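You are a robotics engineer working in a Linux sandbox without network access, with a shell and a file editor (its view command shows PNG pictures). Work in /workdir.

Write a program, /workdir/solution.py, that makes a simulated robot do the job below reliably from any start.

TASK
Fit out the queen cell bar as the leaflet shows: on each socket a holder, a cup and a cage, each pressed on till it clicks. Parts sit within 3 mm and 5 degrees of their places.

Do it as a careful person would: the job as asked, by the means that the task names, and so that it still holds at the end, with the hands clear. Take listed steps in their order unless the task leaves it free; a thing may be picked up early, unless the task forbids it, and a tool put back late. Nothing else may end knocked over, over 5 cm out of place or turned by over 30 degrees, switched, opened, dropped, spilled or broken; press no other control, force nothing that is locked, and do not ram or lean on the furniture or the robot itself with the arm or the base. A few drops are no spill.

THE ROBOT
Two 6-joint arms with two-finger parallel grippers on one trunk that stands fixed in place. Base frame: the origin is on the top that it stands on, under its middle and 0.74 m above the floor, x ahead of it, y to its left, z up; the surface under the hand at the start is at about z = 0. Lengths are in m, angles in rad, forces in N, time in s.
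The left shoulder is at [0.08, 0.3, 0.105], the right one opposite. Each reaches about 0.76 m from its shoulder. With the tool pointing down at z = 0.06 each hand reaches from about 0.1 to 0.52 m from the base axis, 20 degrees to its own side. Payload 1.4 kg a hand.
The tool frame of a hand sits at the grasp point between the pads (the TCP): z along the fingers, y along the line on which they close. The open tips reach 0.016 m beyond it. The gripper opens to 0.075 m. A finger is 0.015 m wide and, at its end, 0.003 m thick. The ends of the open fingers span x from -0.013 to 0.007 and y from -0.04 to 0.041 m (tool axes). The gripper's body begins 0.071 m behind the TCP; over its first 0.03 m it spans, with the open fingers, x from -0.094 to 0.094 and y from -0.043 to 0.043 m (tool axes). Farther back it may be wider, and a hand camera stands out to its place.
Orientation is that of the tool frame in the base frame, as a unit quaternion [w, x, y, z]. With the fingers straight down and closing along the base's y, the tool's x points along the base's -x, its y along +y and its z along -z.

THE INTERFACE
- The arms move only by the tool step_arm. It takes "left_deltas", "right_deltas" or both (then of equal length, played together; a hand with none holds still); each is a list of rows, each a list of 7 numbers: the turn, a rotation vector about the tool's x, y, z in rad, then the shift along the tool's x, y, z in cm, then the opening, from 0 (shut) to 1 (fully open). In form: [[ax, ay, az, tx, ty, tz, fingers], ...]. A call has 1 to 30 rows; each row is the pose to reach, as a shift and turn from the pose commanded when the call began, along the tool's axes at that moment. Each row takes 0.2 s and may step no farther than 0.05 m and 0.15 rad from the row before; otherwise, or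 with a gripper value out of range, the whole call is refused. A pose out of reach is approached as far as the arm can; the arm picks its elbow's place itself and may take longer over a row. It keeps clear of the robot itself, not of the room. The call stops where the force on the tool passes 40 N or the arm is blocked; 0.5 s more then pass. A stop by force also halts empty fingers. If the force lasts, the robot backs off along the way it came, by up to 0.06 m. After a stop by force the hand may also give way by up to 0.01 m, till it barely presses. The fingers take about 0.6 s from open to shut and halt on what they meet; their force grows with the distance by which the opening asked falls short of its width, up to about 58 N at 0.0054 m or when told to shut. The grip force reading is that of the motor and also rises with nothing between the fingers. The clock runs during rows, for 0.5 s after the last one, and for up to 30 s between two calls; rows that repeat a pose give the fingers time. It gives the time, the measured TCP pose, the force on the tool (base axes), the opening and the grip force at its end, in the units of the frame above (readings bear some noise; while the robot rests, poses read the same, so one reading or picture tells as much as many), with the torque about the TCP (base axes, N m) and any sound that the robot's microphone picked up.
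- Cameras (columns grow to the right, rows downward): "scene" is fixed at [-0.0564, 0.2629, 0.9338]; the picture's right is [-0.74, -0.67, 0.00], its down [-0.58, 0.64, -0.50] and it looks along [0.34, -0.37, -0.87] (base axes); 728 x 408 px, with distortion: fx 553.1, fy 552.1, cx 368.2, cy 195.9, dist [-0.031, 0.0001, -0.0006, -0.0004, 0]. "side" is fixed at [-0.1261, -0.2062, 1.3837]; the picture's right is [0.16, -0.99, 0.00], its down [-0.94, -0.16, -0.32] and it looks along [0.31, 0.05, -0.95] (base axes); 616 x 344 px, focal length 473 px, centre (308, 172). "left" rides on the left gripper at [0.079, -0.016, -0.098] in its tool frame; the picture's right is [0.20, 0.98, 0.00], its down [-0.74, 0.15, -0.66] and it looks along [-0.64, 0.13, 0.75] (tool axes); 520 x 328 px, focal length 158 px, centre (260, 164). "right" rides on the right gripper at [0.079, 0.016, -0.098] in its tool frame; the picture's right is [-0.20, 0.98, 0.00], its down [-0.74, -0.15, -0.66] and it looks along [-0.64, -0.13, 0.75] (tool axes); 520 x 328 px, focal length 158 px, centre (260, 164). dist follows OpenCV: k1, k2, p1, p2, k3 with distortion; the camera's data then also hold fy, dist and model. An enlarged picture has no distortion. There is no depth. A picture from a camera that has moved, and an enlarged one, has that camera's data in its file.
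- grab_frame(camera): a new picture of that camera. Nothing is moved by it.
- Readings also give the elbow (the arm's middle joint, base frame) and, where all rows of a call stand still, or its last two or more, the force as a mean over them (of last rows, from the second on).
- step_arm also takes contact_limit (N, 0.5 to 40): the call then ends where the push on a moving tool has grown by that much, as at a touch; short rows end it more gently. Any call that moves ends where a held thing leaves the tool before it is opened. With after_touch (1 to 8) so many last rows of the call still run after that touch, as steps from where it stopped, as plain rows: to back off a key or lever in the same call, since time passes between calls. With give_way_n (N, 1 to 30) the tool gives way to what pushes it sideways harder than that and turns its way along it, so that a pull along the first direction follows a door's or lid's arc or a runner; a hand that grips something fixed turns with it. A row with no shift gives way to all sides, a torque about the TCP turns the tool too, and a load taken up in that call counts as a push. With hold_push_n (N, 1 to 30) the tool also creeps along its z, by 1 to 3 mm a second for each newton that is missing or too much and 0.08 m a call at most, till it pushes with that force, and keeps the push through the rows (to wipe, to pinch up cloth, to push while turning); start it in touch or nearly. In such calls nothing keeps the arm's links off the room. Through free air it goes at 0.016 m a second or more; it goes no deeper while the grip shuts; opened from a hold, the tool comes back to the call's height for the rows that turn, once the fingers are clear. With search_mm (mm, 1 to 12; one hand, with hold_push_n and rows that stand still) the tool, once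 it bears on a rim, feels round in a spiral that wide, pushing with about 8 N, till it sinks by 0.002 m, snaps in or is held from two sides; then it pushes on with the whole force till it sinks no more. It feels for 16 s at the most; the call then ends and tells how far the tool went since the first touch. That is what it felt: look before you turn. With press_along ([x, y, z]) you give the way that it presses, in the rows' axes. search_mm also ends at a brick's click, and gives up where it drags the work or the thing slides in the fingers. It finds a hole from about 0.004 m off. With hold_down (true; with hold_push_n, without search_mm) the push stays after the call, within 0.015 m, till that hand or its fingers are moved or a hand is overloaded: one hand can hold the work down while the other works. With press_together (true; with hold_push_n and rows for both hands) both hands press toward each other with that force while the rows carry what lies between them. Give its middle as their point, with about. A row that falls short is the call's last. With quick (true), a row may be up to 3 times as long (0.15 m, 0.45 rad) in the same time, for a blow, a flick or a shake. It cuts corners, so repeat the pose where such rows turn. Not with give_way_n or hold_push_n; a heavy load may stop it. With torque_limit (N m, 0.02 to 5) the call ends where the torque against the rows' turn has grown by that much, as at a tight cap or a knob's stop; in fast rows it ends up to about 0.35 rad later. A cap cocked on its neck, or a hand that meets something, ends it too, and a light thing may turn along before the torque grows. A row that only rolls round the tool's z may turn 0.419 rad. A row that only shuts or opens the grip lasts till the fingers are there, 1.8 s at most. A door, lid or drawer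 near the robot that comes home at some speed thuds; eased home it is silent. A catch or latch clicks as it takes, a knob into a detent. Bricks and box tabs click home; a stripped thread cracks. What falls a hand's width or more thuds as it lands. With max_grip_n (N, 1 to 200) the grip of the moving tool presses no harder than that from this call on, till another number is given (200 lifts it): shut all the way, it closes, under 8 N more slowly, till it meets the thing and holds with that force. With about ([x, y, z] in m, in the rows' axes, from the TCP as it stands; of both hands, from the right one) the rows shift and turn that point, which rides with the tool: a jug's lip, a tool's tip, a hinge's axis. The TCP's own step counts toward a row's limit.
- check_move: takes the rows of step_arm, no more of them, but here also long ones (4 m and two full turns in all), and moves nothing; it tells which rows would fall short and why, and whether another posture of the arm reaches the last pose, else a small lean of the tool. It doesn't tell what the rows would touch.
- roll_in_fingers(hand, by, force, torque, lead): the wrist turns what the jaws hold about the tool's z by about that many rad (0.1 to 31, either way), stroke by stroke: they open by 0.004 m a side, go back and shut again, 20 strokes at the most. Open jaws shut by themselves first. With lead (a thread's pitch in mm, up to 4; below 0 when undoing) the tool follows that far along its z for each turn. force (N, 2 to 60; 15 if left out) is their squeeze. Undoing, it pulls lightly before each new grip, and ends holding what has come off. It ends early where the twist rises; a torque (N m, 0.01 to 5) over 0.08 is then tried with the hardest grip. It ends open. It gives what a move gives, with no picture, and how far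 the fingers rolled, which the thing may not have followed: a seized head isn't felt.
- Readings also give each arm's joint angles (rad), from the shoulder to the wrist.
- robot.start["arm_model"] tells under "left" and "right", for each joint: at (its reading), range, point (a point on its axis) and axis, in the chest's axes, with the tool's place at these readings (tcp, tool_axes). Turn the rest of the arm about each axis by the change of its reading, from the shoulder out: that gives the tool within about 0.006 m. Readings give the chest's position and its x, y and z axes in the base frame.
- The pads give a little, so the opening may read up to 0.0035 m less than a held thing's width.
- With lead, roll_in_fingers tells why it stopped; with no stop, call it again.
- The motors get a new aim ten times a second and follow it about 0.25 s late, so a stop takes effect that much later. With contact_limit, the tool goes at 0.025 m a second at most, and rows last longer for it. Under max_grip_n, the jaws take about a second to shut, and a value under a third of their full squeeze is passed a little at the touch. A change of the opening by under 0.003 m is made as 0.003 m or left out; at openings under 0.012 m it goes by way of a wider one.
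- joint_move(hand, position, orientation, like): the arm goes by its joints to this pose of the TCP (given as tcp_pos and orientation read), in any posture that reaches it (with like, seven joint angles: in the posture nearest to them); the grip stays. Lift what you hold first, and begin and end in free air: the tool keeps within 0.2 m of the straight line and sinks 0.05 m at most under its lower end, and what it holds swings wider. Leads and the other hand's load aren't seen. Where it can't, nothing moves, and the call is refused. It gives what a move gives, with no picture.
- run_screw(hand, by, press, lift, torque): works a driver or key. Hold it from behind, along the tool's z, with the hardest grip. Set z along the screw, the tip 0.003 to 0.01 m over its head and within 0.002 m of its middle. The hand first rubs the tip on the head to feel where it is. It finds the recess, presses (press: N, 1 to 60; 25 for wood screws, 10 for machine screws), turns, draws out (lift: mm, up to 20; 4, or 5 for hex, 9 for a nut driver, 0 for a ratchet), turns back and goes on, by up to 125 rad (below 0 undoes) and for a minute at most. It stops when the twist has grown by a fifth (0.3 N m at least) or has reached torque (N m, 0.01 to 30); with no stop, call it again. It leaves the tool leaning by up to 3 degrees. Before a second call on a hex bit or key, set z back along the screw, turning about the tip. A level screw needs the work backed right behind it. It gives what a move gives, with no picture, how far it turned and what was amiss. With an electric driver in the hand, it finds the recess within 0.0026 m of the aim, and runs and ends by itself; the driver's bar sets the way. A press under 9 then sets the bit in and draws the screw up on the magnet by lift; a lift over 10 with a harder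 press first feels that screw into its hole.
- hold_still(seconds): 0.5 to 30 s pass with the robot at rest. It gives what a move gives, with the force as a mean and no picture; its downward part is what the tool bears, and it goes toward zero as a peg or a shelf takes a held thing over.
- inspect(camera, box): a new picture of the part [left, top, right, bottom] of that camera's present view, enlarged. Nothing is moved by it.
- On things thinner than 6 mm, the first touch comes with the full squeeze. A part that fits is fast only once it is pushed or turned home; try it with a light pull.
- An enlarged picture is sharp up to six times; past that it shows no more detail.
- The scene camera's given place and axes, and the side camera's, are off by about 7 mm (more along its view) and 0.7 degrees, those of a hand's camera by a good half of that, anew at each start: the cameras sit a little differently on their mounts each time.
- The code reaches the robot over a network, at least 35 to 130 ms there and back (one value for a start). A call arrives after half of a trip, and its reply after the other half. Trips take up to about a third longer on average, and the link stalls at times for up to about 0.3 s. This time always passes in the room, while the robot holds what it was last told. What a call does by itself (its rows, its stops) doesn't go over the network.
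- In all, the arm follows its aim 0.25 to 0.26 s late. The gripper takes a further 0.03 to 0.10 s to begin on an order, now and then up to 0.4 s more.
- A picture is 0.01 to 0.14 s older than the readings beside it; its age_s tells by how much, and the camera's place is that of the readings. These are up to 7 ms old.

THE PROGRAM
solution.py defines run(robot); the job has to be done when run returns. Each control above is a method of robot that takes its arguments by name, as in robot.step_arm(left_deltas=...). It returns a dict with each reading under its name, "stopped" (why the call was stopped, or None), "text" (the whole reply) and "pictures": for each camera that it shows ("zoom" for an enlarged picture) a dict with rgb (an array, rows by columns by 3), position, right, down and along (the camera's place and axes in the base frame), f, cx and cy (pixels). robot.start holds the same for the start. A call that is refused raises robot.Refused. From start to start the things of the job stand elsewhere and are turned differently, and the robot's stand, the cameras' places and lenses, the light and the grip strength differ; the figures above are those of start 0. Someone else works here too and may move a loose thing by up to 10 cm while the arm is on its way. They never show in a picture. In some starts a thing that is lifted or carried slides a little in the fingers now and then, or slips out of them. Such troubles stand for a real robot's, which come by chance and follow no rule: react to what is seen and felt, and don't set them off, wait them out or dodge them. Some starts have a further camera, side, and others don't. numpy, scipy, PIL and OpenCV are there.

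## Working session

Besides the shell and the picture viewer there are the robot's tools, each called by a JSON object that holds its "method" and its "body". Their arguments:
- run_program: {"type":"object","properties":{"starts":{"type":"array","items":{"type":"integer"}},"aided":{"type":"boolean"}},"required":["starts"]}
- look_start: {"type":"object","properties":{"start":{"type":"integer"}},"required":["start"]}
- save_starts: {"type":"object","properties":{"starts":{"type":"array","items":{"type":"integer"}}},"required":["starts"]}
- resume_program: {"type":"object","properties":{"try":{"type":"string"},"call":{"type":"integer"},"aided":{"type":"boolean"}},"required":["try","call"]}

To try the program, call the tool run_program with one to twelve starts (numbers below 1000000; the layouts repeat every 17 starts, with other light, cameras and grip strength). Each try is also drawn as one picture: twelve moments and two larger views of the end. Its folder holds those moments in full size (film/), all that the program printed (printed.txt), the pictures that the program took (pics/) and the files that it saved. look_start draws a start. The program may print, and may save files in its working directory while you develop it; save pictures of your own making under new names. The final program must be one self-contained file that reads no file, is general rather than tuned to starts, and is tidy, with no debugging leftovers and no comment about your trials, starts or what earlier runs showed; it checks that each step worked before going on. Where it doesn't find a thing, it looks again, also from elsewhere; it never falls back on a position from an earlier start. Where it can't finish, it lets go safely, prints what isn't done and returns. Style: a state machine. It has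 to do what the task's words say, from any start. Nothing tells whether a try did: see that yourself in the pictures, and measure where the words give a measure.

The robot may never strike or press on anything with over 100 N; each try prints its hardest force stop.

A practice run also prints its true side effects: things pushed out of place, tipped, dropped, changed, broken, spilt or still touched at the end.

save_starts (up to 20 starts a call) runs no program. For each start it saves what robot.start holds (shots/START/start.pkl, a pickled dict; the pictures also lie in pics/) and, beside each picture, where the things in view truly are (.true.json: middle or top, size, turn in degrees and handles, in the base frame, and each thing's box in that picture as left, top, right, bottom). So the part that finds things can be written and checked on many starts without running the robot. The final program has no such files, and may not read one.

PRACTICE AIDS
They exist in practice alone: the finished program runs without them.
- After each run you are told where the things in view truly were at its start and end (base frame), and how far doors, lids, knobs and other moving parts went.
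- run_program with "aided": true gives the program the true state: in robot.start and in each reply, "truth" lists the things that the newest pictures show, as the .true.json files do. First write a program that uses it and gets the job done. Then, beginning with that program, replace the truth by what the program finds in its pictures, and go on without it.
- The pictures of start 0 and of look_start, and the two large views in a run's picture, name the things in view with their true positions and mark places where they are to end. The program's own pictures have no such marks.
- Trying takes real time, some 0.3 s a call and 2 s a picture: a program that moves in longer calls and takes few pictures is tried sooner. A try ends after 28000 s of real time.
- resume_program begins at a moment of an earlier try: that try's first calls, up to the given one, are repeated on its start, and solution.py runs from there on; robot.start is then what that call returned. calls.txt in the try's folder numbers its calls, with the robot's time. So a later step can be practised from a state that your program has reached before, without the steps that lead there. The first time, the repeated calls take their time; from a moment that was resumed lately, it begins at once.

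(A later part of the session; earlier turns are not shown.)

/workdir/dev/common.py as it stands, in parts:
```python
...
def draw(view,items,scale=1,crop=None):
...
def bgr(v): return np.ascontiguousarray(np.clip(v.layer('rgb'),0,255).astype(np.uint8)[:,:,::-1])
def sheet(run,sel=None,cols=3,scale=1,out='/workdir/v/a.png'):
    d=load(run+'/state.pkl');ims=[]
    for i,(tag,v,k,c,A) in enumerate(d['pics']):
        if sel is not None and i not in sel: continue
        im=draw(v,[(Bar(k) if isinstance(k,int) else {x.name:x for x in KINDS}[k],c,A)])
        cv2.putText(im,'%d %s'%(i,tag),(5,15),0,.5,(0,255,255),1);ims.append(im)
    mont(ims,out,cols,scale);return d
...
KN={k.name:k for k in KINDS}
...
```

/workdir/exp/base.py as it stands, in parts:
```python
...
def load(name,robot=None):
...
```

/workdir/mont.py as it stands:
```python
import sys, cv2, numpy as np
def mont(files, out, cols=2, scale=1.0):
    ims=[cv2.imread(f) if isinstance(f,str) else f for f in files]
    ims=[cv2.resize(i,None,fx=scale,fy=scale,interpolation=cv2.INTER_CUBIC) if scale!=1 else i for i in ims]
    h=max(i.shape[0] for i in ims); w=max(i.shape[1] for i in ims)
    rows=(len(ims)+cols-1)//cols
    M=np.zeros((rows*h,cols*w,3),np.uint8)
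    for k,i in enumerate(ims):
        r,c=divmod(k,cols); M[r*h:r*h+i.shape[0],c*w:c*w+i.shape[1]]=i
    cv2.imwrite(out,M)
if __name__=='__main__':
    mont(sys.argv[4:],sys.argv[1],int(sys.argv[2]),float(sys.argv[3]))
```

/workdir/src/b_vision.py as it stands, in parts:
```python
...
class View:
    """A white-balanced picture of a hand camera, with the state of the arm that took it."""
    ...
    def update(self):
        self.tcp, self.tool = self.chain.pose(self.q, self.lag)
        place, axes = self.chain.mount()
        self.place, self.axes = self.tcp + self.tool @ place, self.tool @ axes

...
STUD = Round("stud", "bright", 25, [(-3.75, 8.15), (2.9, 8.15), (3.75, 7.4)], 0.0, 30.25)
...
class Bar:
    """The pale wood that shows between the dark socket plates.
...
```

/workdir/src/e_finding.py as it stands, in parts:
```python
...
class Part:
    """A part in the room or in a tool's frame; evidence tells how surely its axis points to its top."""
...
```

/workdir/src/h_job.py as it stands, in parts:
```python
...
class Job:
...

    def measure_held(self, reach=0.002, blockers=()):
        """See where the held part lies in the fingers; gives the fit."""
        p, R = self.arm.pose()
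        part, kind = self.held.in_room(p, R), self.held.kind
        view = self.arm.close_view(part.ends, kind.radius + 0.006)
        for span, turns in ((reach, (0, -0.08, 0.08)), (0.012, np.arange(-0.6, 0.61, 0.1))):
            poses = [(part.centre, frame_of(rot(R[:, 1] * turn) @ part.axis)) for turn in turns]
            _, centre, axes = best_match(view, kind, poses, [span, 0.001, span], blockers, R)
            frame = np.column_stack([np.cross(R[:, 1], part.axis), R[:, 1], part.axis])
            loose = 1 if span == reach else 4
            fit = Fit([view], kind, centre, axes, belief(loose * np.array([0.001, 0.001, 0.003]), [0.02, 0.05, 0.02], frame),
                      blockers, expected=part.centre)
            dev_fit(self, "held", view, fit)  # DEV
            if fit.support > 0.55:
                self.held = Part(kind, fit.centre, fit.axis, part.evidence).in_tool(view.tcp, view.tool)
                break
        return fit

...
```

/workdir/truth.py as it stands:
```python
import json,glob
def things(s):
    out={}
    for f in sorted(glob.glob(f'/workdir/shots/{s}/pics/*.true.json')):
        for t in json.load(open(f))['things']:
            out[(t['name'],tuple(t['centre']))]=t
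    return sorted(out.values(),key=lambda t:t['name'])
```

{"method": "run_program", "body": {"starts": [0,1,4,7], "aided": true}}

```text
start 0: the program ran to its end; ended at 1647 s after 1811 calls; force stops 0; side effects: none; picture: runs/012_start0/film.png
truly, at the start (base frame, m): cup holder middle [0.316, -0.032, 0.008], turned -165.0 degrees; queen cell cup middle [0.212, 0.136, 0.006], turned 10.0 degrees; cell cage middle [0.324, 0.038, 0.012], turned 161.0 degrees; cup holder middle [0.432, -0.169, 0.008], turned 177.0 degrees; queen cell cup middle [0.26, 0.051, 0.006], turned -66.0 degrees; cell cage middle [0.207, -0.55, 0.012], turned -149.0 degrees; cup holder middle [0.367, 0.173, 0.008], turned -149.0 degrees; queen cell cup middle [0.462, -0.306, 0.006], turned -175.0 degrees; cell cage middle [0.319, -0.215, 0.012], turned 107.0 degrees; cup holder middle [0.465, 0.058, 0.008], turned -5.0 degrees; queen cell cup middle [0.397, 0.068, 0.006], turned 55.0 degrees; cell cage middle [0.429, -0.091, 0.012], turned 141.0 degrees; cup holder middle [0.548, 0.096, 0.008], turned 151.0 degrees; queen cell cup middle [0.406, -0.282, 0.006], turned -50.0 degrees; cell cage middle [0.429, -0.427, 0.012], turned -33.0 degrees; leaflet middle [0.612, -0.244, 0.133], turned -97.0 degrees
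truly, at the end (base frame, m): cup holder middle [0.185, -0.079, 0.012], turned 141.0 degrees; queen cell cup middle [0.212, 0.136, 0.006], turned 10.0 degrees; cell cage middle [0.324, 0.038, 0.012], turned 161.0 degrees; cup holder middle [0.09, -0.134, 0.026], turned -1.0 degrees; queen cell cup middle [0.26, 0.051, 0.006], turned -66.0 degrees; cell cage middle [0.207, -0.55, 0.012], turned -149.0 degrees; cup holder middle [0.147, -0.174, 0.008], turned 14.0 degrees; queen cell cup middle [0.462, -0.306, 0.006], turned -175.0 degrees; cell cage middle [0.303, -0.169, 0.012], turned 122.0 degrees; cup holder middle [0.465, 0.058, 0.008], turned -5.0 degrees; queen cell cup middle [0.397, 0.068, 0.006], turned 55.0 degrees; cell cage middle [0.429, -0.091, 0.012], turned 141.0 degrees; cup holder middle [0.548, 0.096, 0.008], turned 151.0 degrees; queen cell cup middle [0.406, -0.282, 0.006], turned -50.0 degrees; cell cage middle [0.429, -0.427, 0.012], turned -33.0 degrees; cell bar middle [0.203, -0.128, 0.024], turned 3.0 degrees
Not done: no holder on sockets [2, 3, 4, 5].
Not done: no cup on sockets [1, 2, 3, 4, 5].
Not done: no cage on sockets [1, 2, 3, 4, 5].
END [1 0 0 0 0] {'survey': 1, 'choose': 14, 'approach': 12, 'grasp': 5, 'carry': 141, 'align': 126, 'press': 4, 'release': 1, 'set_down': 4, 'search': 2, 'recover': 1}

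start 1: the program ran to its end; ended at 1685 s after 2328 calls; force stops 0; side effects: none; picture: runs/012_start1/film.png
truly, at the start (base frame, m): cup holder middle [0.233, 0.193, 0.008], turned 73.0 degrees; queen cell cup middle [0.394, 0.077, 0.006], turned -86.0 degrees; cell cage middle [0.284, -0.376, 0.012], turned -176.0 degrees; cup holder middle [0.285, 0.069, 0.008], turned -167.0 degrees; queen cell cup middle [0.523, 0.11, 0.006], turned -114.0 degrees; cell cage middle [0.325, -0.029, 0.012], turned -27.0 degrees; cup holder middle [0.317, -0.156, 0.008], turned -135.0 degrees; queen cell cup middle [0.41, -0.119, 0.006], turned 104.0 degrees; cell cage middle [0.417, -0.4, 0.012], turned 41.0 degrees; cup holder middle [0.346, 0.067, 0.008], turned -73.0 degrees; queen cell cup middle [0.275, -0.175, 0.006], turned -142.0 degrees; cell cage middle [0.286, -0.296, 0.033], turned -75.0 degrees; cup holder middle [0.454, -0.12, 0.008], turned 99.0 degrees; queen cell cup middle [0.397, -0.169, 0.006], turned 179.0 degrees; cell cage middle [0.284, -0.242, 0.011], turned -167.0 degrees; leaflet middle [0.601, -0.235, 0.133], turned -96.0 degrees
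truly, at the end (base frame, m): cup holder middle [0.235, -0.235, 0.035], turned 29.0 degrees; queen cell cup middle [0.394, 0.077, 0.006], turned -86.0 degrees; cell cage middle [0.284, -0.376, 0.012], turned -176.0 degrees; cup holder middle [0.397, -0.288, 0.011], turned -159.0 degrees; queen cell cup middle [0.523, 0.11, 0.006], turned -114.0 degrees; cell cage middle [0.325, -0.029, 0.012], turned -27.0 degrees; cup holder middle [0.235, -0.068, 0.035], turned -60.0 degrees; queen cell cup middle [0.41, -0.119, 0.006], turned 104.0 degrees; cell cage middle [0.417, -0.4, 0.012], turned 41.0 degrees; cup holder middle [0.235, -0.18, 0.035], turned 121.0 degrees; queen cell cup middle [0.275, -0.175, 0.006], turned -142.0 degrees; cell cage middle [0.286, -0.296, 0.033], turned -75.0 degrees; cup holder middle [0.235, -0.124, 0.035], turned -175.0 degrees; queen cell cup middle [0.397, -0.169, 0.006], turned 179.0 degrees; cell cage middle [0.284, -0.242, 0.011], turned -167.0 degrees; cell bar middle [0.235, -0.18, 0.024], turned -90.0 degrees
Not done: no holder on sockets [5].
Not done: no cup on sockets [1, 2, 3, 4, 5].
Not done: no cage on sockets [1, 2, 3, 4, 5].
END [1 1 1 1 0] {'survey': 1, 'choose': 49, 'approach': 36, 'grasp': 11, 'carry': 12, 'align': 5, 'press': 5, 'release': 4, 'search': 13, 'set_down': 6, 'recover': 2}

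start 4: the program ran to its end; ended at 1371 s after 1492 calls; force stops 0; side effects: none; picture: runs/012_start4/film.png
truly, at the start (base frame, m): cup holder middle [0.092, 0.015, 0.008], turned 154.0 degrees; queen cell cup middle [0.383, -0.019, 0.006], turned -39.0 degrees; cell cage middle [0.223, -0.485, 0.012], turned -32.0 degrees; cup holder middle [0.481, 0.165, 0.008], turned -132.0 degrees; queen cell cup middle [0.304, -0.195, 0.006], turned 2.0 degrees; cell cage middle [0.436, -0.43, 0.012], turned -28.0 degrees; cup holder middle [0.372, 0.039, 0.008], turned -130.0 degrees; queen cell cup middle [0.351, -0.077, 0.006], turned -9.0 degrees; cell cage middle [0.312, -0.263, 0.018], turned -174.0 degrees; cup holder middle [0.256, 0.164, 0.008], turned -61.0 degrees; queen cell cup middle [0.332, 0.205, 0.006], turned 1.0 degrees; cell cage middle [0.427, -0.299, 0.012], turned 74.0 degrees; cup holder middle [0.45, 0.065, 0.008], turned 173.0 degrees; queen cell cup middle [0.299, 0.178, 0.006], turned -131.0 degrees; cell cage middle [0.359, -0.634, 0.012], turned -147.0 degrees; cell bar middle [0.235, -0.18, 0.024], turned -90.0 degrees
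truly, at the end (base frame, m): cup holder middle [0.157, -0.195, 0.008], turned 94.0 degrees; queen cell cup middle [0.383, -0.019, 0.006], turned -39.0 degrees; cell cage middle [0.223, -0.485, 0.012], turned -32.0 degrees; cup holder middle [0.481, 0.165, 0.008], turned -132.0 degrees; queen cell cup middle [0.304, -0.195, 0.006], turned 2.0 degrees; cell cage middle [0.436, -0.43, 0.012], turned -28.0 degrees; cup holder middle [0.235, -0.068, 0.035], turned -71.0 degrees; queen cell cup middle [0.351, -0.077, 0.006], turned -9.0 degrees; cell cage middle [0.312, -0.263, 0.018], turned -174.0 degrees; cup holder middle [0.235, -0.18, 0.035], turned 120.0 degrees; queen cell cup middle [0.332, 0.205, 0.006], turned 1.0 degrees; cell cage middle [0.427, -0.299, 0.012], turned 74.0 degrees; cup holder middle [0.235, -0.124, 0.036], turned 143.0 degrees; queen cell cup middle [0.299, 0.178, 0.006], turned -131.0 degrees; cell cage middle [0.359, -0.634, 0.012], turned -147.0 degrees; cell bar middle [0.235, -0.18, 0.024], turned -90.0 degrees
Not done: no holder on sockets [4, 5].
Not done: no cup on sockets [1, 2, 3, 4, 5].
Not done: no cage on sockets [1, 2, 3, 4, 5].
END [1 1 1 0 0] {'survey': 1, 'choose': 97, 'approach': 96, 'grasp': 7, 'carry': 6, 'align': 5, 'press': 5, 'release': 3, 'recover': 26, 'set_down': 1, 'search': 1}

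start 7: the program ran to its end; ended at 8229 s after 9992 calls; force stops 4, the hardest at 40 N; side effects: none; picture: runs/012_start7/film.png
truly, at the start (base frame, m): cup holder middle [0.405, 0.297, 0.008], turned 111.0 degrees; queen cell cup middle [0.431, 0.208, 0.006], turned 27.0 degrees; cell cage middle [0.14, 0.043, 0.012], turned 57.0 degrees; cup holder middle [0.459, 0.375, 0.008], turned -51.0 degrees; queen cell cup middle [0.339, 0.537, 0.006], turned 94.0 degrees; cell cage middle [0.357, 0.17, 0.012], turned -173.0 degrees; cup holder middle [0.46, 0.458, 0.008], turned -165.0 degrees; queen cell cup middle [0.289, 0.167, 0.006], turned -176.0 degrees; cell cage middle [0.284, -0.001, 0.011], turned 166.0 degrees; cup holder middle [0.45, 0.54, 0.008], turned 21.0 degrees; queen cell cup middle [0.263, 0.552, 0.006], turned -127.0 degrees; cell cage middle [0.136, -0.147, 0.012], turned -125.0 degrees; cup holder middle [0.336, 0.259, 0.008], turned -122.0 degrees; queen cell cup middle [0.303, 0.104, 0.006], turned 57.0 degrees; cell cage middle [0.398, -0.222, 0.012], turned 108.0 degrees; cell bar middle [0.235, 0.17, 0.024], turned -90.0 degrees
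truly, at the end (base frame, m): cup holder middle [0.235, 0.226, 0.035], turned -143.0 degrees; queen cell cup middle [0.235, 0.114, 0.045], turned 160.0 degrees; cell cage middle [0.235, 0.282, 0.071], turned -31.0 degrees; cup holder middle [0.235, 0.17, 0.035], turned 38.0 degrees; queen cell cup middle [0.235, 0.17, 0.045], turned 134.0 degrees; cell cage middle [0.235, 0.226, 0.071], turned 106.0 degrees; cup holder middle [0.235, 0.114, 0.035], turned -90.0 degrees; queen cell cup middle [0.235, 0.282, 0.045], turned 87.0 degrees; cell cage middle [0.284, -0.001, 0.011], turned 166.0 degrees; cup holder middle [0.235, 0.058, 0.035], turned -113.0 degrees; queen cell cup middle [0.235, 0.226, 0.045], turned -14.0 degrees; cell cage middle [0.235, 0.114, 0.071], turned 90.0 degrees; cup holder middle [0.235, 0.282, 0.035], turned -17.0 degrees; queen cell cup middle [0.235, 0.058, 0.045], turned 74.0 degrees; cell cage middle [0.136, 0.054, 0.011], turned -135.0 degrees; cell bar middle [0.235, 0.17, 0.024], turned -90.0 degrees
Not done: no cage on sockets [3, 5].
END [3 3 2 3 2] {'survey': 1, 'choose': 77, 'approach': 69, 'grasp': 49, 'carry': 141, 'align': 100, 'press': 100, 'release': 13, 'search': 8, 'set_down': 33, 'recover': 6}
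```

```bash
cd /workdir; head -150 runs/012_start0/log.txt | cut -c1-230
```

```text
[survey] call 0 t 0 cpu 1 mem 90 filled [0 0 0 0 0]
mount right 0.9028 [-4.05 -3.65  2.77]
mount left 0.8333 [-0.42  1.84  0.86]
bar [ 223.7  -178.33   24.29] offset [12.48 -2.41  0.  ] true [ 235. -180.   24.] Counter({'holder': 5, 'cup': 5, 'cage': 5})
    holder [303.86 -29.81   8.33] [ 0.   -0.03  1.  ] ev 1.00 TRUE-est [-0.34  0.22 -0.33] tilt 0
    holder [ 418.93 -166.83    7.68] [-0.01 -0.01  1.  ] ev 1.00 TRUE-est [0.58 0.24 0.32] tilt 0
    holder [354.33 175.98   8.39] [-0.01 -0.    1.  ] ev 1.00 TRUE-est [ 0.18 -0.58 -0.39] tilt 0
    holder [451.97  60.82   7.5 ] [-0.01  0.01  1.  ] ev 1.00 TRUE-est [ 0.55 -0.41  0.5 ] tilt 0
    holder [534.42  99.01   7.97] [-0.01 -0.01  1.  ] ev 1.00 TRUE-est [ 1.09 -0.6   0.03] tilt 0
    cup [199.69 138.19   7.72] [0.98 0.19 0.03] ev 0.00 TRUE-est [-0.17  0.22 -1.72] tilt 90
    cup [248.01  52.58   6.77] [-0.43  0.9  -0.02] ev 0.05 TRUE-est [-0.49  0.82 -0.77] tilt 90
    cup [384.45  70.41   5.74] [0.53 0.85 0.03] ev 0.19 TRUE-est [0.07 0.   0.26] tilt 90
    cup [ 393.23 -278.51    5.12] [ 0.61 -0.8   0.03] ev 0.14 TRUE-est [ 0.28 -1.08  0.88] tilt 90
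    cup [ 449.83 -302.56    5.18] [-1.   -0.1   0.01] ev 0.26 TRUE-est [-0.31 -1.04  0.82] tilt 90
    cage [ 199.8  -549.09   11.55] [ 0.52 -0.85 -0.01] ev 0.55 TRUE-est [-5.28  1.49  0.45] tilt 90
    cage [ 418.07 -423.01   10.17] [ 0.53  0.85 -0.  ] ev 0.00 TRUE-est [-1.55 -1.59  1.83] tilt 90
    cage [ 307.54 -213.32   11.34] [ 0.95  0.31 -0.05] ev 0.24 TRUE-est [-1.02  0.73  0.66] tilt 90
    cage [311.52  41.03  12.35] [0.27 0.95 0.15] ev 0.34 TRUE-est [ 0.   -0.63 -0.35] tilt 90
    cage [415.94 -89.36  11.58] [0.61 0.79 0.03] ev 2.27 TRUE-est [0.57 0.77 0.42] tilt 90
[choose] call 121 t 72 cpu 24 mem 264 filled [0 0 0 0 0]
  PLAN holder [ 418.93 -166.83    7.68] [-0.01 -0.01  1.  ] r p[ 419. -167.   18.] b90 t-0 l0 g36 c0.2 sNone
[approach] call 121 t 72 cpu 24 mem 264 filled [0 0 0 0 0]
  seen #1 [ 421.45 -162.83    5.51] moved [ 2.52  4.   -2.17] turned 2 ev 1.00 was 1.00 face [ 1.   26.63  0.42] TRUE-est [-1.93 -3.76  2.49] tilt 0
[grasp] call 127 t 100 cpu 24 mem 264 filled [0 0 0 0 0]
  follow #2 sup 0.89 n 178 [ 422.22 -161.7     5.48] tool [ 1.52  0.98 33.8 ] gamma 0.2 side 0.3 gap 36.0 TRUE-est [-2.7  -4.89  2.52] tilt 0
  follow #3 sup 0.81 n 178 [ 422.34 -161.81    4.84] tool [ 0.25 -0.33 12.12] gamma 0.4 side 0.3 gap 36.0 TRUE-est [-2.83 -4.78  3.16] tilt 0
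  follow #4 sup 0.84 n 178 [ 421.95 -160.85    4.76] tool [ 0.3  -0.01 11.08] gamma 0.4 side 0.3 gap 36.0 TRUE-est [-2.43 -5.75  3.24] tilt 0
  grip True 0.0226 want [ 0.5  0.  10.7] seen [ 1.89  0.05 10.43]
  held #5 sup 0.52 n 128 [ 422.38 -162.27   47.  ] tool [ 0.11  0.12 10.97] gamma 0.6 side 0.5 gap 22.6 TRUE-est [-2.86 -4.33  3.  ] tilt 0
  held #6 sup 0.29 n 73 [ 422.19 -166.19   38.17] tool [-3.8   0.01 19.81] gamma -28.5 side -0.3 gap 22.6 TRUE-est [-2.67 -0.4  11.83] tilt 0
[carry] call 148 t 120 cpu 25 mem 264 filled [0 0 0 0 0]
  PLAN holder [ 1.89  0.   10.43] [ 0.01  0.   -1.  ] r p[225. -66.  45.] b180 t-0 l0 g36 c0.0 s0
  held #7 sup 0.60 n 127 [225.49 -65.59  63.3 ] tool [ 0.01  0.07 11.23] gamma 0.7 side 0.5 gap 22.6 TRUE-est [ 0.03 -2.   -0.3 ] tilt 1
[align] call 153 t 124 cpu 25 mem 264 filled [0 0 0 0 0]
  site #8 sup 0.99 n 135 [221.8  -63.85  24.68] [-0.03 -0.33  0.23]
  held #9 sup 0.63 n 129 [222.1  -64.42  53.94] tool [-0.27  0.1  11.66] gamma 0.3 side 0.6 gap 22.6 TRUE-est [-0.59 -2.17  0.06] tilt 1
  site #10 sup 0.97 n 181 [222.02 -63.44  24.58] [ 0.   -0.47  0.18]
  >align holder miss [ 0.   -0.99 18.36] centre [ 0.09 -0.97 18.36] tilt 1.1 cam [-1.  0.] TRUE [-1. -1. 19.] tilt 1
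  held #11 sup 0.63 n 128 [222.57 -63.44  45.5 ] tool [-0.27  0.02 11.71] gamma 0.3 side 0.5 gap 22.6 TRUE-est [-1.06 -2.15  0.5 ] tilt 0
  site #12 sup 0.99 n 160 [222.62 -63.85  24.21] [-0.18 -0.61  0.15]
  >align holder miss [-0.06  0.47 10.29] centre [-0.04  0.41 10.29] tilt 1.0 cam [-1.    0.01] TRUE [-1. -0. 11.] tilt 0
[press] call 168 t 136 cpu 26 mem 264 filled [0 0 0 0 0]
  touch [ 0.   -3.87 -5.66 -6.65 -6.92] [1.2, 1.3, 8.7]
  held #13 sup 0.66 n 128 [223.04 -63.74  38.22] tool [-0.47 -0.   12.07] gamma 1.1 side 0.7 gap 22.6 TRUE-est [-1.53 -1.86  1.78] tilt 1
  site #14 sup 0.96 n 154 [222.19 -63.6   23.46] [-0.03 -0.56  0.12]
  >touched holder miss [ 0.94 -0.07  3.76] centre [ 0.85 -0.13  3.76] tilt 0.5 cam [-1.    0.01] TRUE [-1. -0.  5.] tilt 1
  push 10 [ 0.26 -0.57  1.17] [-0.4, -0.3, 12.1] 0
  * joint_move heard: snap None
  push 15 [ 0.19  0.29 -2.26] [0.5, 0.6, 17.5] 1
  held #15 sup 0.64 n 128 [222.39 -64.01  32.36] tool [-0.44 -0.02 11.83] gamma 1.3 side 0.7 gap 22.6 TRUE-est [ 0.13 -1.59  2.64] tilt 1
  site #16 sup 0.98 n 151 [221.51 -63.95  22.43] [-0.25 -0.69  0.12]
  >clicked holder miss [ 0.96 -0.07 -1.07] centre [ 0.88 -0.06 -1.07] tilt 0.2 cam [-1.    0.01] TRUE [-0. -0.  0.] tilt 1
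[release] call 186 t 151 cpu 26 mem 264 filled [0 0 0 0 0]
  site #17 sup 0.99 n 132 [222.1  -64.24  24.38] [-0.05 -0.66  0.22]
  seated #18 sup 0.76 n 181 [221.91 -64.13  36.13] tool [ 1.13 -1.09 43.3 ] gamma 2.0 side 1.1 gap 35.6 TRUE-est [ 0.61 -1.47 -1.13] tilt 0
  >seated holder miss [-0.19  0.11  0.74]  cam [-1.    0.01] TRUE [-0. -0.  0.] tilt 0
[choose] call 195 t 159 cpu 26 mem 264 filled [1 0 0 0 0]
  PLAN holder [303.86 -29.81   8.33] [ 0.   -0.03  1.  ] r p[304. -30.  19.] b120 t-0 l0 g36 c0.1 sNone
[approach] call 195 t 159 cpu 26 mem 264 filled [1 0 0 0 0]
  seen #19 [302.89 -24.61   8.04] moved [-0.97  5.2  -0.29] turned 2 ev 1.00 was 1.00 face [ 1.   26.56  0.35] TRUE-est [ 0.63 -4.98 -0.04] tilt 0
[grasp] call 201 t 165 cpu 27 mem 264 filled [1 0 0 0 0]
  follow #20 sup 0.81 n 177 [303.19 -24.47   7.41] tool [ 0.55  0.22 33.79] gamma 0.4 side -0.1 gap 35.6 TRUE-est [ 0.33 -5.13  0.59] tilt 0
  follow #21 sup 0.83 n 175 [303.57 -24.05   8.33] tool [ 0.15 -0.16  9.56] gamma 0.3 side -0.0 gap 35.6 TRUE-est [-0.05 -5.54 -0.33] tilt 0
  follow #22 sup 0.84 n 175 [304.22 -24.48   7.85] tool [-0.17  0.07 10.08] gamma 0.5 side 0.0 gap 35.6 TRUE-est [-0.7  -5.11  0.15] tilt 0
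  grip True 0.0224 want [ 0.5  0.  10.7] seen [ 0.22  0.09 10.57]
  held #23 sup 0.59 n 128 [305.29 -26.23  48.52] tool [-2.02 -0.35 13.32] gamma -1.1 side 0.1 gap 22.4 TRUE-est [-0.77 -2.36  3.48] tilt 0
[carry] call 230 t 193 cpu 27 mem 264 filled [1 0 0 0 0]
  PLAN holder [-2.02 -0.35 13.32] [-0.02  0.   -1.  ] r p[ 221. -122.   48.] b180 t1 l0 g36 c0.0 s1
  held #24 sup 0.59 n 130 [ 224.35 -122.34   64.83] tool [-2.98 -0.53 15.13] gamma -2.3 side 0.3 gap 22.4 TRUE-est [-3.83 -0.25  5.17] tilt 2
[align] call 235 t 197 cpu 27 mem 264 filled [1 0 0 0 0]
  site #25 sup 0.97 n 166 [ 222.14 -119.77   24.83] [ 0.17 -0.18  0.33]
  held #26 sup 0.56 n 131 [ 222.09 -119.61   53.89] tool [-3.38 -0.58 15.79] gamma -2.5 side -0.3 gap 22.4 TRUE-est [-4.57 -0.99  5.11] tilt 2
  site #27 sup 0.95 n 215 [ 222.11 -119.45   25.35] [0.24 0.02 0.39]
  >align holder miss [-0.09 -0.06 17.54] centre [-0.03 -0.16 17.53] tilt 0.6 cam [-1.   -0.01] TRUE [-5.  1. 24.] tilt 2
  held #28 sup 0.57 n 133 [ 221.75 -119.61   46.48] tool [-3.44 -0.42 15.82] gamma -2.3 side -0.9 gap 22.4 TRUE-est [-4.23 -0.98  5.52] tilt 3
  site #29 sup 0.96 n 200 [ 222.05 -120.03   24.7 ] [0.17 0.07 0.28]
  >align holder miss [-0.33  0.6  10.79] centre [-0.31  0.42 10.79] tilt 1.1 cam [-1.    0.01] TRUE [-5.  1. 17.] tilt 3
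  held #30 sup 0.61 n 132 [ 221.68 -120.39   45.42] tool [-3.38 -0.49 15.76] gamma -2.5 side -0.4 gap 22.4 TRUE-est [-4.16 -0.21  5.58] tilt 3
  site #31 sup 0.98 n 192 [ 222.39 -120.1    24.5 ] [ 0.09 -0.06  0.16]
  >align holder miss [-0.74 -0.25  9.92] centre [-0.71 -0.28  9.92] tilt 0.3 cam [-1.  0.] TRUE [-5.  1. 16.] tilt 3
  held #32 sup 0.56 n 132 [ 222.16 -120.39   45.37] tool [-3.43 -0.4  15.78] gamma -2.2 side -0.8 gap 22.4 TRUE-est [-4.64 -0.21  5.63] tilt 3
  site #33 sup 0.98 n 193 [ 222.63 -120.18   24.59] [ 0.14 -0.1   0.16]
  >align holder miss [-0.45 -0.11  9.77] centre [-0.47 -0.2   9.77] tilt 0.5 cam [-1.    0.01] TRUE [-5.  1. 16.] tilt 3
[press] call 268 t 224 cpu 28 mem 264 filled [1 0 0 0 0]
  touch [ 0.   -1.86 -5.12 -7.56 -8.81 -9.26] [0.5, 0.6, 7.8]
  held #34 sup 0.58 n 132 [ 222.71 -120.12   36.32] tool [-3.38 -0.53 15.77] gamma -2.5 side -0.5 gap 22.4 TRUE-est [-5.19 -0.48  5.68] tilt 3
  site #35 sup 0.96 n 181 [ 222.9  -120.18   24.58] [ 0.26 -0.1   0.24]
  >touched holder miss [-0.16  0.13  0.74] centre [-0.19  0.06  0.74] tilt 0.3 cam [-1.    0.01] TRUE [-5.  1.  7.] tilt 3
  push 10 [ 0.23 -0.13  0.06] [-1.3, 0.5, 12.5] 0
  push 15 [-0.88 -0.5  -1.48] [-0.5, -0.3, 16.6] 0
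  push 20 [-1.17 -1.18 -3.66] [0.0, 1.2, 20.5] 0
  push 25 [-3.28 -3.16 -6.7 ] [-0.2, 0.9, 25.4] 0
  push 30 [-3.69 -2.86 -9.25] [0.5, 2.2, 31.1] 0
  held #36 sup 0.33 n 141 [ 218.09 -123.73   21.66] tool [-2.63 -0.75 20.02] gamma 3.7 side -1.2 gap 22.4 TRUE-est [-2.58  2.13 16.34] tilt 25
  held #37 sup 0.46 n 149 [ 214.8  -122.83   32.84] tool [ 0.44 -0.14  8.75] gamma 25.1 side -1.0 gap 22.4 TRUE-est [0.71 1.24 5.16] tilt 25
  site #38 sup 0.27 n 164 [ 225.4  -119.89   23.13] [-0.09  0.2   0.77]
  >stuck holder miss [-3.96 -3.17 -9.68] centre [-3.81 -3.1  -9.68] tilt 1.3 cam [-1.    0.01] TRUE [-7.  0.  3.] tilt 25
  held #39 sup 0.28 n 128 [ 221.77 -121.5    55.52] tool [-3.73 -0.86 16.25] gamma -4.2 side -0.4 gap 22.4 TRUE-est [-5.25  0.9   7.48] tilt 25
  held #40 sup 0.45 n 151 [ 219.36 -120.94   60.08] tool [-1.48 -0.34 11.61] gamma 22.4 side -0.0 gap 22.4 TRUE-est [-2.84  0.34  2.92] tilt 25
[carry] call 301 t 254 cpu 29 mem 264 filled [1 0 0 0 0]
  PLAN holder [-3.43 -0.4  15.78] [-0.04 -0.01 -1.  ] r p[ 219. -122.   51.] b180 t2 l0 g36 c0.0 s1
  held #41 sup 0.25 n 129 [ 223.91 -122.19   62.61] tool [-4.13 -0.99 16.84] gamma -5.7 side -0.5 gap 22.4 TRUE-est [-6.39  0.59  7.39] tilt 26
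  held #42 sup 0.26 n 68 [ 229.25 -123.02   57.57] tool [-9.25 -1.89 22.09] gamma -32.8 side -1.0 gap 22.4 TRUE-est [-11.73   1.43  12.43] tilt 26
[align] call 304 t 256 cpu 29 mem 264 filled [1 0 0 0 0]
  site #43 sup 0.98 n 164 [ 223.11 -120.77   24.83] [ 0.07 -0.18  0.11]
  held #44 sup 0.27 n 130 [ 223.42 -121.68   54.8 ] tool [-3.77 -0.86 16.3 ] gamma -4.7 side -0.8 gap 22.4 TRUE-est [-5.9   0.09  7.2 ] tilt 25
  held #45 sup 0.51 n 151 [ 219.44 -120.58   61.44] tool [0.02 0.18 9.53] gamma 25.0 side 1.8 gap 22.4 TRUE-est [-1.92 -1.01  0.56] tilt 25
  site #46 sup 0.94 n 210 [ 222.68 -120.65   25.13] [0.24 0.08 0.2 ]
  >align holder miss [ 0.31 -0.55 19.17] centre [ 0.38 -0.58 19.17] tilt 0.4 cam [-1. -0.] TRUE [-5.  0. 27.] tilt 25
  held #47 sup 0.33 n 129 [ 222.87 -121.42   45.8 ] tool [-3.49 -0.82 16.06] gamma -6.4 side -0.2 gap 22.4 TRUE-est [-5.36 -0.17  7.2 ] tilt 25
  held #48 sup 0.44 n 156 [ 222.56 -121.18   46.89] tool [-3.21 -0.59 14.95] gamma 23.6 side 0.6 gap 22.4 TRUE-est [-5.04 -0.41  6.11] tilt 25
  site #49 sup 0.98 n 195 [ 223.01 -120.71   24.7 ] [ 0.11 -0.24  0.1 ]
  >align holder miss [-0.22 -0.22 10.37] centre [-0.2  -0.29 10.37] tilt 0.6 cam [-1.    0.01] TRUE [-5.  0. 18.] tilt 25
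[press] call 313 t 261 cpu 30 mem 264 filled [1 0 0 0 0]
  NO touch [  0.    -2.4   -5.58  -8.25 -11.07]
  held #50 sup 0.33 n 141 [ 223.56 -120.57   29.69] tool [-2.54 -0.77 20.68] gamma 1.6 side -1.2 gap 22.4 TRUE-est [-5.04 -0.02 11.31] tilt 26
  held #51 sup 0.50 n 152 [ 222.34 -120.16   38.48] tool [-1.67 -0.37 11.84] gamma 22.9 side -0.3 gap 22.4 TRUE-est [-3.82 -0.44  2.52] tilt 26
  site #52 sup 0.96 n 179 [ 223.34 -119.9    24.74] [ 0.35 -0.    0.14]
  >touched holder miss [ 0.93 -0.19 -1.13] centre [ 0.91 -0.31 -1.13] tilt 0.5 cam [-1.    0.01] TRUE [-4.  1.  6.] tilt 26
  push 10 [ 0.49  0.17 -3.22] [0.3, 1.4, 12.2] 0
  push 15 [ 0.68 -0.3  -3.92] [-1.9, 0.5, 15.8] 0
  push 20 [-0.51 -0.36 -4.81] [-0.1, 1.2, 22.8] 0
  push 25 [-1.4  -1.84 -7.45] [0.9, 0.6, 26.0] 0
  push 30 [-1.99 -2.39 -8.98] [-0.7, -0.2, 32.2] 0
  held #53 sup 0.32 n 141 [ 219.81 -123.34   21.86] tool [-2.4  -0.82 20.47] gamma 1.5 side -0.9 gap 22.4 TRUE-est [-1.29  1.75 17.14] tilt 26
  held #54 sup 0.29 n 161 [ 231.87 -126.03   13.79] tool [-14.29  -3.24  28.87] gamma -26.3 side -1.2 gap 22.4 TRUE-est [-13.35   4.44  25.21] tilt 26
  site #55 sup 0.22 n 170 [ 226.09 -119.54   22.95] [0.15 0.13 0.11]
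  >stuck holder miss [-2.39 -2.17 -9.13] centre [-2.28 -2.14 -9.13] tilt 1.1 cam [-1.    0.01] TRUE [-4.  0.  4.] tilt 26
  held #56 sup 0.31 n 142 [ 222.08 -120.82   52.56] tool [-2.01 -0.81 20.26] gamma 0.3 side -0.8 gap 22.4 TRUE-est [-3.57  0.23 11.44] tilt 26
  held #57 sup 0.43 n 150 [ 220.32 -120.3    62.41] tool [-0.65 -0.28 10.35] gamma 24.5 side -1.1 gap 22.4 TRUE-est [-1.8  -0.3   1.59] tilt 26
[carry] call 342 t 288 cpu 31 mem 264 filled [1 0 0 0 0]
  PLAN holder [-3.43 -0.4  15.78] [-0.04 -0.01 -1.  ] r p[ 219. -122.   51.] b180 t2 l0 g36 c0.0 s1
  held #58 sup 0.24 n 129 [ 223.09 -122.78   63.12] tool [-4.02 -0.96 16.63] gamma -6.3 side -0.9 gap 22.4 TRUE-est [-5.57  0.19  7.88] tilt 26
  held #59 sup 0.48 n 151 [ 220.39 -122.14   68.02] tool [-1.52 -0.33 11.63] gamma 23.1 side 0.2 gap 22.4 TRUE-est [-2.88 -0.45  2.98] tilt 26
[align] call 345 t 290 cpu 31 mem 264 filled [1 0 0 0 0]
  site #60 sup 0.97 n 164 [ 223.37 -120.41   24.56] [ 0.09 -0.21  0.15]
  held #61 sup 0.26 n 134 [ 223.66 -120.74   55.22] tool [-3.63 -0.23 15.4 ] gamma -5.3 side -0.9 gap 22.4 TRUE-est [-5.15 -0.85  6.78] tilt 26
  held #62 sup 0.58 n 153 [ 219.91 -120.29   60.86] tool [-0.09  0.16  9.62] gamma 25.5 side 1.6 gap 22.4 TRUE-est [-1.4  -1.31  1.14] tilt 26
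  site #63 sup 0.99 n 216 [ 222.71 -119.49   24.62] [ 0.09 -0.03  0.27]
  >align holder miss [ 0.9  -1.11 26.15] centre [-2.8  -0.81 25.24] tilt 27.7 cam [-1. -0.] TRUE [-4.  0. 27.] tilt 26
  held #64 sup 0.57 n 152 [ 222.7  -119.63   46.92] tool [0.05 0.22 9.34] gamma 25.5 side 1.9 gap 22.4 TRUE-est [-0.18 -0.97  0.08] tilt 2
  site #65 sup 0.90 n 173 [ 223.37 -120.35   25.35] [ 0.34 -0.21  0.27]
  >align holder miss [-0.65  0.64 10.58] centre [-0.67  0.73 10.58] tilt 0.9 cam [-0.9  -0.01] TRUE [-0.  1. 12.] tilt 2
  held #66 sup 0.57 n 151 [ 223.65 -120.43   46.71] tool [-0.02  0.2   9.45] gamma 25.4 side 2.0 gap 22.4 TRUE-est [-1.13 -0.16  0.29] tilt 2
  site #67 sup 0.91 n 175 [ 223.68 -120.68   25.19] [ 0.32 -0.5   0.21]
  >align holder miss [-0.02  0.16 10.53] centre [-0.03  0.25 10.53] tilt 1.1 cam [-0.9  -0.01] TRUE [-0.  1. 12.] tilt 2
[press] call 362 t 302 cpu 32 mem 264 filled [1 0 0 0 0]
  touch [ 0.   -2.71 -4.7  -5.83 -6.53] [1.1, 0.2, 6.1]
  held #68 sup 0.62 n 151 [ 222.03 -119.89   41.11] tool [0.11 0.24 9.23] gamma 25.7 side 2.0 gap 22.4 TRUE-est [ 0.49 -1.71 -0.11] tilt 1
  site #69 sup 0.85 n 170 [ 221.76 -119.91   25.61] [ 0.18 -1.01  0.41]
```

View /workdir/runs/012_start0/film.png

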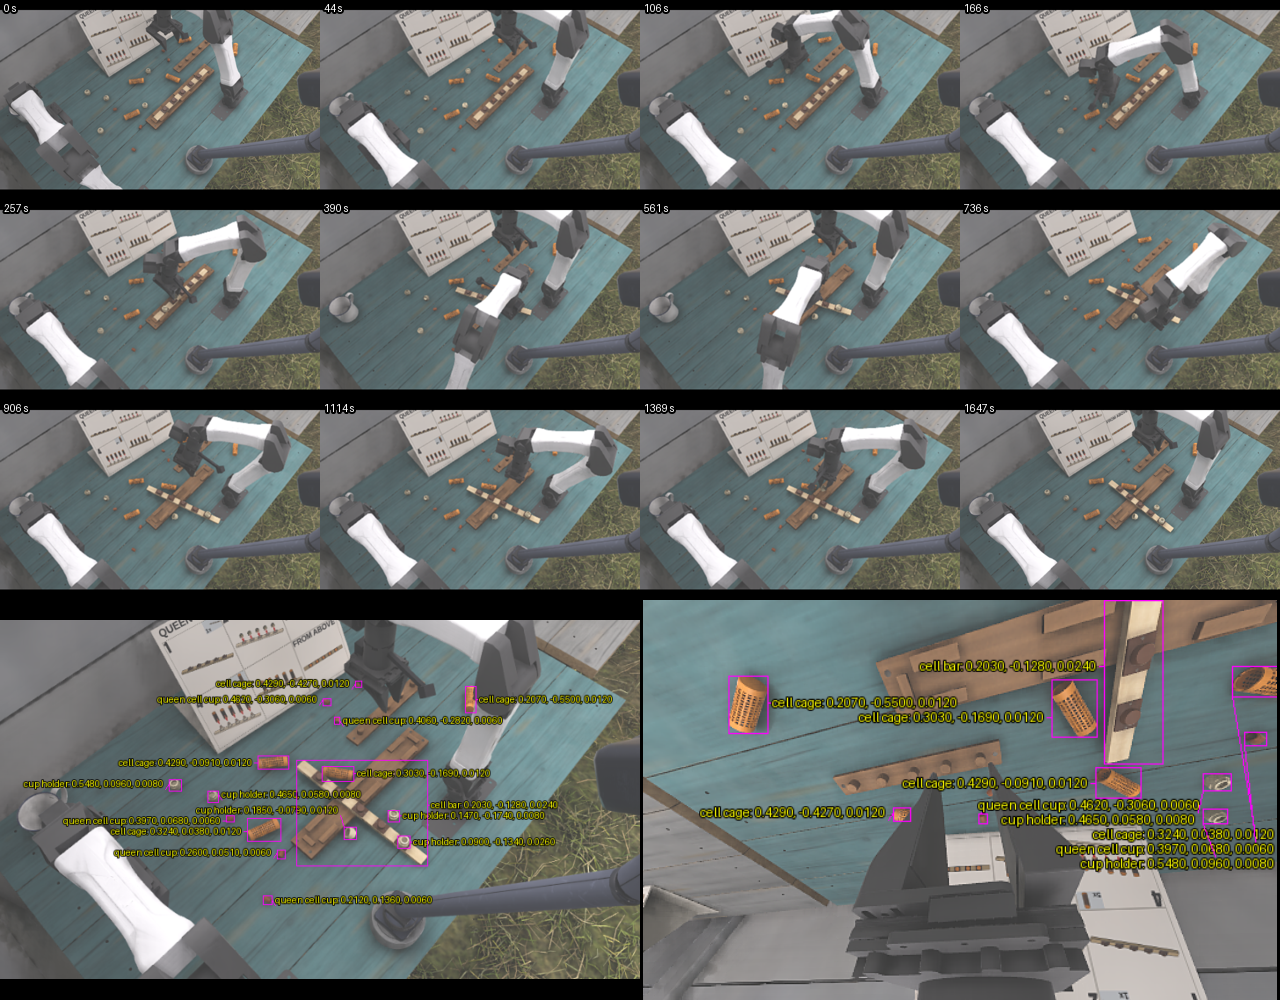

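```bash
cd /workdir; sed -n 150,200p runs/012_start0/log.txt | cut -c1-200 | grep -v '^  site'; for s in 0 1 4 7; do echo == $s; tail -1 runs/012_start$s/log.txt; grep -h '^  \*' runs/012_start$s/log.txt | cut -c1-200| sort | uniq -c | sort -rn | head -12; done
```

```text
  >touched holder miss [ 0.35 -0.06  4.5 ] centre [0.27 0.02 4.5 ] tilt 0.9 cam [-0.91 -0.01] TRUE [-0.  0.  6.] tilt 1
  push 10 [0.28 0.38 1.14] [-0.8, 0.1, 10.1] 0
  push 15 [ 1.17  0.55 -1.75] [1.3, 0.6, 15.0] 0
  push 20 [ 1.55  0.46 -3.13] [3.1, 1.4, 23.2] 0
  push 25 [ 2.05  0.58 -3.98] [3.4, 1.5, 28.4] 0
  push 30 [ 2.27 -0.25 -4.99] [0.7, 0.1, 32.3] 0
  held #70 sup 0.59 n 151 [ 226.07 -120.88   31.64] tool [0.07 0.21 9.28] gamma 25.8 side 1.9 gap 22.4 TRUE-est [-3.55 -0.71  5.36] tilt 2
  >stuck holder miss [ 1.23 -0.95 -3.06] centre [ 1.06 -0.81 -3.06] tilt 2.3 cam [-0.91 -0.  ] TRUE [-0.  0.  2.] tilt 2
  held #72 sup 0.58 n 152 [ 224.68 -119.85   59.63] tool [0.12 0.24 9.19] gamma 25.8 side 2.1 gap 22.4 TRUE-est [-0.16 -0.74 -0.63] tilt 1
[carry] call 393 t 330 cpu 32 mem 264 filled [1 0 0 0 0]
  PLAN holder [0.12 0.24 9.19] [ 0.43  0.04 -0.9 ] r p[ 162. -116.   17.] b0 t-26 l0 g36 c3.2 sNone
  held #73 sup 0.79 n 149 [ 165.74 -114.5    55.65] tool [0.33 0.18 8.31] gamma 24.0 side 0.5 gap 22.4 TRUE-est [-1.22 -4.09 -3.65] tilt 3
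[set_down] call 400 t 337 cpu 33 mem 264 filled [1 0 0 0 0]
  touch [0.   2.3  2.04 1.92] [-2.5, 0.7, 9.4]
[choose] call 429 t 367 cpu 33 mem 264 filled [1 0 0 0 0]
  PLAN holder [354.33 175.98   8.39] [-0.01 -0.    1.  ] l p[354. 176.  19.] b45 t-0 l0 g36 c0.7 sNone
[approach] call 429 t 367 cpu 33 mem 264 filled [1 0 0 0 0]
  seen #74 [357.01 175.68   4.53] moved [ 2.67 -0.3  -3.86] turned 179 ev 1.00 was 1.00 face [-1.   25.26  0.54] TRUE-est [-2.49 -0.28  3.47] tilt 0
[choose] call 439 t 378 cpu 34 mem 264 filled [1 0 0 0 0]
  PLAN holder [451.97  60.82   7.5 ] [-0.01  0.01  1.  ] l p[452.  60.  18.] b45 t-0 l0 g36 c0.2 sNone
[approach] call 439 t 378 cpu 34 mem 264 filled [1 0 0 0 0]
  seen #75 [455.73  58.75   2.4 ] moved [ 3.76 -2.07 -5.09] turned 179 ev 1.00 was 1.00 face [-1.   25.03  0.43] TRUE-est [-3.21  1.66  5.6 ] tilt 0
[choose] call 444 t 384 cpu 34 mem 264 filled [1 0 0 0 0]
  PLAN holder [ 186.9  -112.75    8.  ] [0. 0. 1.] l p[ 186. -113.   19.] b0 t-0 l0 g36 c1.3 sNone
[approach] call 444 t 384 cpu 34 mem 264 filled [1 0 0 0 0]
  UNSEEN #76 [ 186.9  -112.75    8.  ] moved [0. 0. 0.] turned 0 ev 1.50 was 1.50 face [ 1.   25.37  0.05] TRUE-est [-14.38  36.16   4.  ] tilt 122
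[choose] call 450 t 390 cpu 35 mem 264 filled [1 0 0 0 0]
[search] call 450 t 390 cpu 35 mem 264 filled [1 0 0 0 0]
bar [ 223.7  -178.33   24.29] offset [12.48 -2.41  0.  ] true [ 235. -180.   24.] Counter({'cup': 5, 'cage': 5, 'holder': 4})
    holder [355.56 174.7    7.33] [ 0. -0.  1.] ev 1.00 TRUE-est [-1.04  0.7   0.67] tilt 0
    holder [453.43  61.29   6.39] [-0.02  0.    1.  ] ev 1.00 TRUE-est [-0.91 -0.88  1.61] tilt 0
    holder [537.12  99.84   6.6 ] [-0.01  0.    1.  ] ev 1.00 TRUE-est [-1.6  -1.44  1.4 ] tilt 0
    holder [174.05 -77.3   13.07] [-0.89 -0.46 -0.02] ev 1.00 TRUE-est [-1.53  0.7  -1.07] tilt 122
    cup [249.14  52.16   3.24] [ 0.42 -0.91  0.02] ev 0.24 TRUE-est [-1.62  1.25  2.76] tilt 90
    cup [200.65 135.88   7.21] [ 0.98  0.18 -0.02] ev 0.05 TRUE-est [-1.13  2.52 -1.21] tilt 90
    cup [ 396.19 -278.87    1.74] [-0.64  0.77  0.01] ev 0.13 TRUE-est [-2.68 -0.73  4.26] tilt 90
    cup [386.6   66.62   2.52] [-0.57 -0.82  0.01] ev 0.01 TRUE-est [-2.09  3.78  3.48] tilt 90
    cup [ 451.35 -302.58    4.26] [-1.   -0.08  0.01] ev 0.48 TRUE-est [-1.83 -1.01  1.74] tilt 90
    cage [ 199.84 -551.2     8.88] [ 0.54 -0.84  0.03] ev 0.56 TRUE-est [-5.32  3.61  3.12] tilt 90
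    cage [ 420.91 -425.62    6.37] [0.5  0.86 0.04] ev 0.07 TRUE-est [-4.39  1.03  5.63] tilt 90
    cage [ 292.93 -166.6     9.55] [ 0.84  0.54 -0.07] ev 0.29 TRUE-est [-2.42  0.    2.45] tilt 90
    cage [312.46  40.3   13.51] [0.32 0.95 0.01] ev 0.39 TRUE-est [-0.94  0.1  -1.51] tilt 90
    cage [416.99 -88.92  11.02] [0.61 0.79 0.03] ev 2.17 TRUE-est [-0.47  0.33  0.98] tilt 90
[choose] call 563 t 455 cpu 60 mem 276 filled [1 0 0 0 0]
  PLAN holder [355.56 174.7    7.33] [ 0. -0.  1.] l p[356. 175.  18.] b270 t-0 l0 g36 c0.7 sNone
[approach] call 563 t 455 cpu 60 mem 276 filled [1 0 0 0 0]
  seen #77 [357.56 173.41   3.94] moved [ 1.99 -1.29 -3.39] turned 180 ev 1.00 was 1.00 face [-1.   26.11  0.14] TRUE-est [-3.04  1.99  4.06] tilt 0
[choose] call 572 t 489 cpu 60 mem 276 filled [1 0 0 0 0]
  PLAN holder [453.43  61.29   6.39] [-0.02  0.    1.  ] l p[454.  62.  17.] b255 t-0 l0 g36 c0.2 sNone
== 0
END [1 0 0 0 0] {'survey': 1, 'choose': 14, 'approach': 12, 'grasp': 5, 'carry': 141, 'align': 126, 'press': 4, 'release': 1, 'set_down': 4, 'search': 2, 'recover': 1} calls 1810 real 1172
      1   * joint_move heard: snap None
== 1
END [1 1 1 1 0] {'survey': 1, 'choose': 49, 'approach': 36, 'grasp': 11, 'carry': 12, 'align': 5, 'press': 5, 'release': 4, 'search': 13, 'set_down': 6, 'recover': 2} calls 2326 real 1093
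      4   * joint_move heard: snap None
== 4
END [1 1 1 0 0] {'survey': 1, 'choose': 97, 'approach': 96, 'grasp': 7, 'carry': 6, 'align': 5, 'press': 5, 'release': 3, 'recover': 26, 'set_down': 1, 'search': 1} calls 1467 real 732
      3   * joint_move heard: snap None
      1   * hold_still  stopped (left hand): the arm was blocked (hand on something outside); the commanded pose is now the measured one
== 7
END [3 3 2 3 2] {'survey': 1, 'choose': 77, 'approach': 69, 'grasp': 49, 'carry': 141, 'align': 100, 'press': 100, 'release': 13, 'search': 8, 'set_down': 33, 'recover': 6} calls 9990 real 6315
     12   * joint_move heard: snap None
      3   * joint_move  stopped (right hand): the force on the tool passed its limit at 40 N (the readings are from after the stop); the commanded pose is now the measured one
      1   * hold_still heard: snap None
      1   * hold_still  stopped (right hand): the force on the tool passed its limit at 40 N (the readings are from after the stop); the commanded pose is now the measured one
```

```bash
cd /workdir; cat > dev/pics.py <<'E'
from common import *
def load_pic(run,n):
    d=pickle.load(open(f'{run}/dbg/{n:04d}.pkl','rb'));px=cv2.imread(f'{run}/dbg/{n:04d}.png')[:,:,::-1].copy()
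    if run not in CH:
        f=sorted(glob.glob(run+'/ck/*.pkl'))[0];st=pickle.load(open(f,'rb'))[1];CH[run]={}
        for a in st['arms']:
            c=object.__new__(Chain);c.__dict__.update(a['chain']);CH[run][a['side']]=c
    v=d['view'];view=View(dict(rgb=px,f=v['f'],cx=v['centre'][0]+.5,cy=v['centre'][1]+.5),v['white'],CH[run][v['side']],v['q'],v['lag'],v['gap'])
    d['shape']=Bar(d['shape']) if isinstance(d['shape'],int) else KN.get(d['shape'],STUD)
    d['blockers']=[Part(KN.get(b[0],STUD),*b[1:]) for b in d['blockers']]
    return view,d
CH={}
def R_(r):
    a,b=r.split('_');return '/workdir/runs/%03d_start%s'%(int(a),b)
if __name__=='__main__':
    ims=[];run=None;raw='-r' in sys.argv;cols=3
    for a in sys.argv[1:]:
        if a=='-r': continue
        if a[0]=='c': cols=int(a[1:]);continue
        if '_' in a: run=R_(a);continue
        v,d=load_pic(run,int(a))
        im=bgr(v) if raw else draw(v,[(d['shape'],d['centre'],d['axes'],d['blockers'])])
        cv2.putText(im,'%s %s'%(a,d['tag']),(5,15),0,.5,(0,255,255),1);ims.append(im)
    mont(ims,'/workdir/v/a.png',cols,1)
E
cd dev; python3 pics.py 12_0 5 7 22 23 24 26
```

```text
(no output)
```

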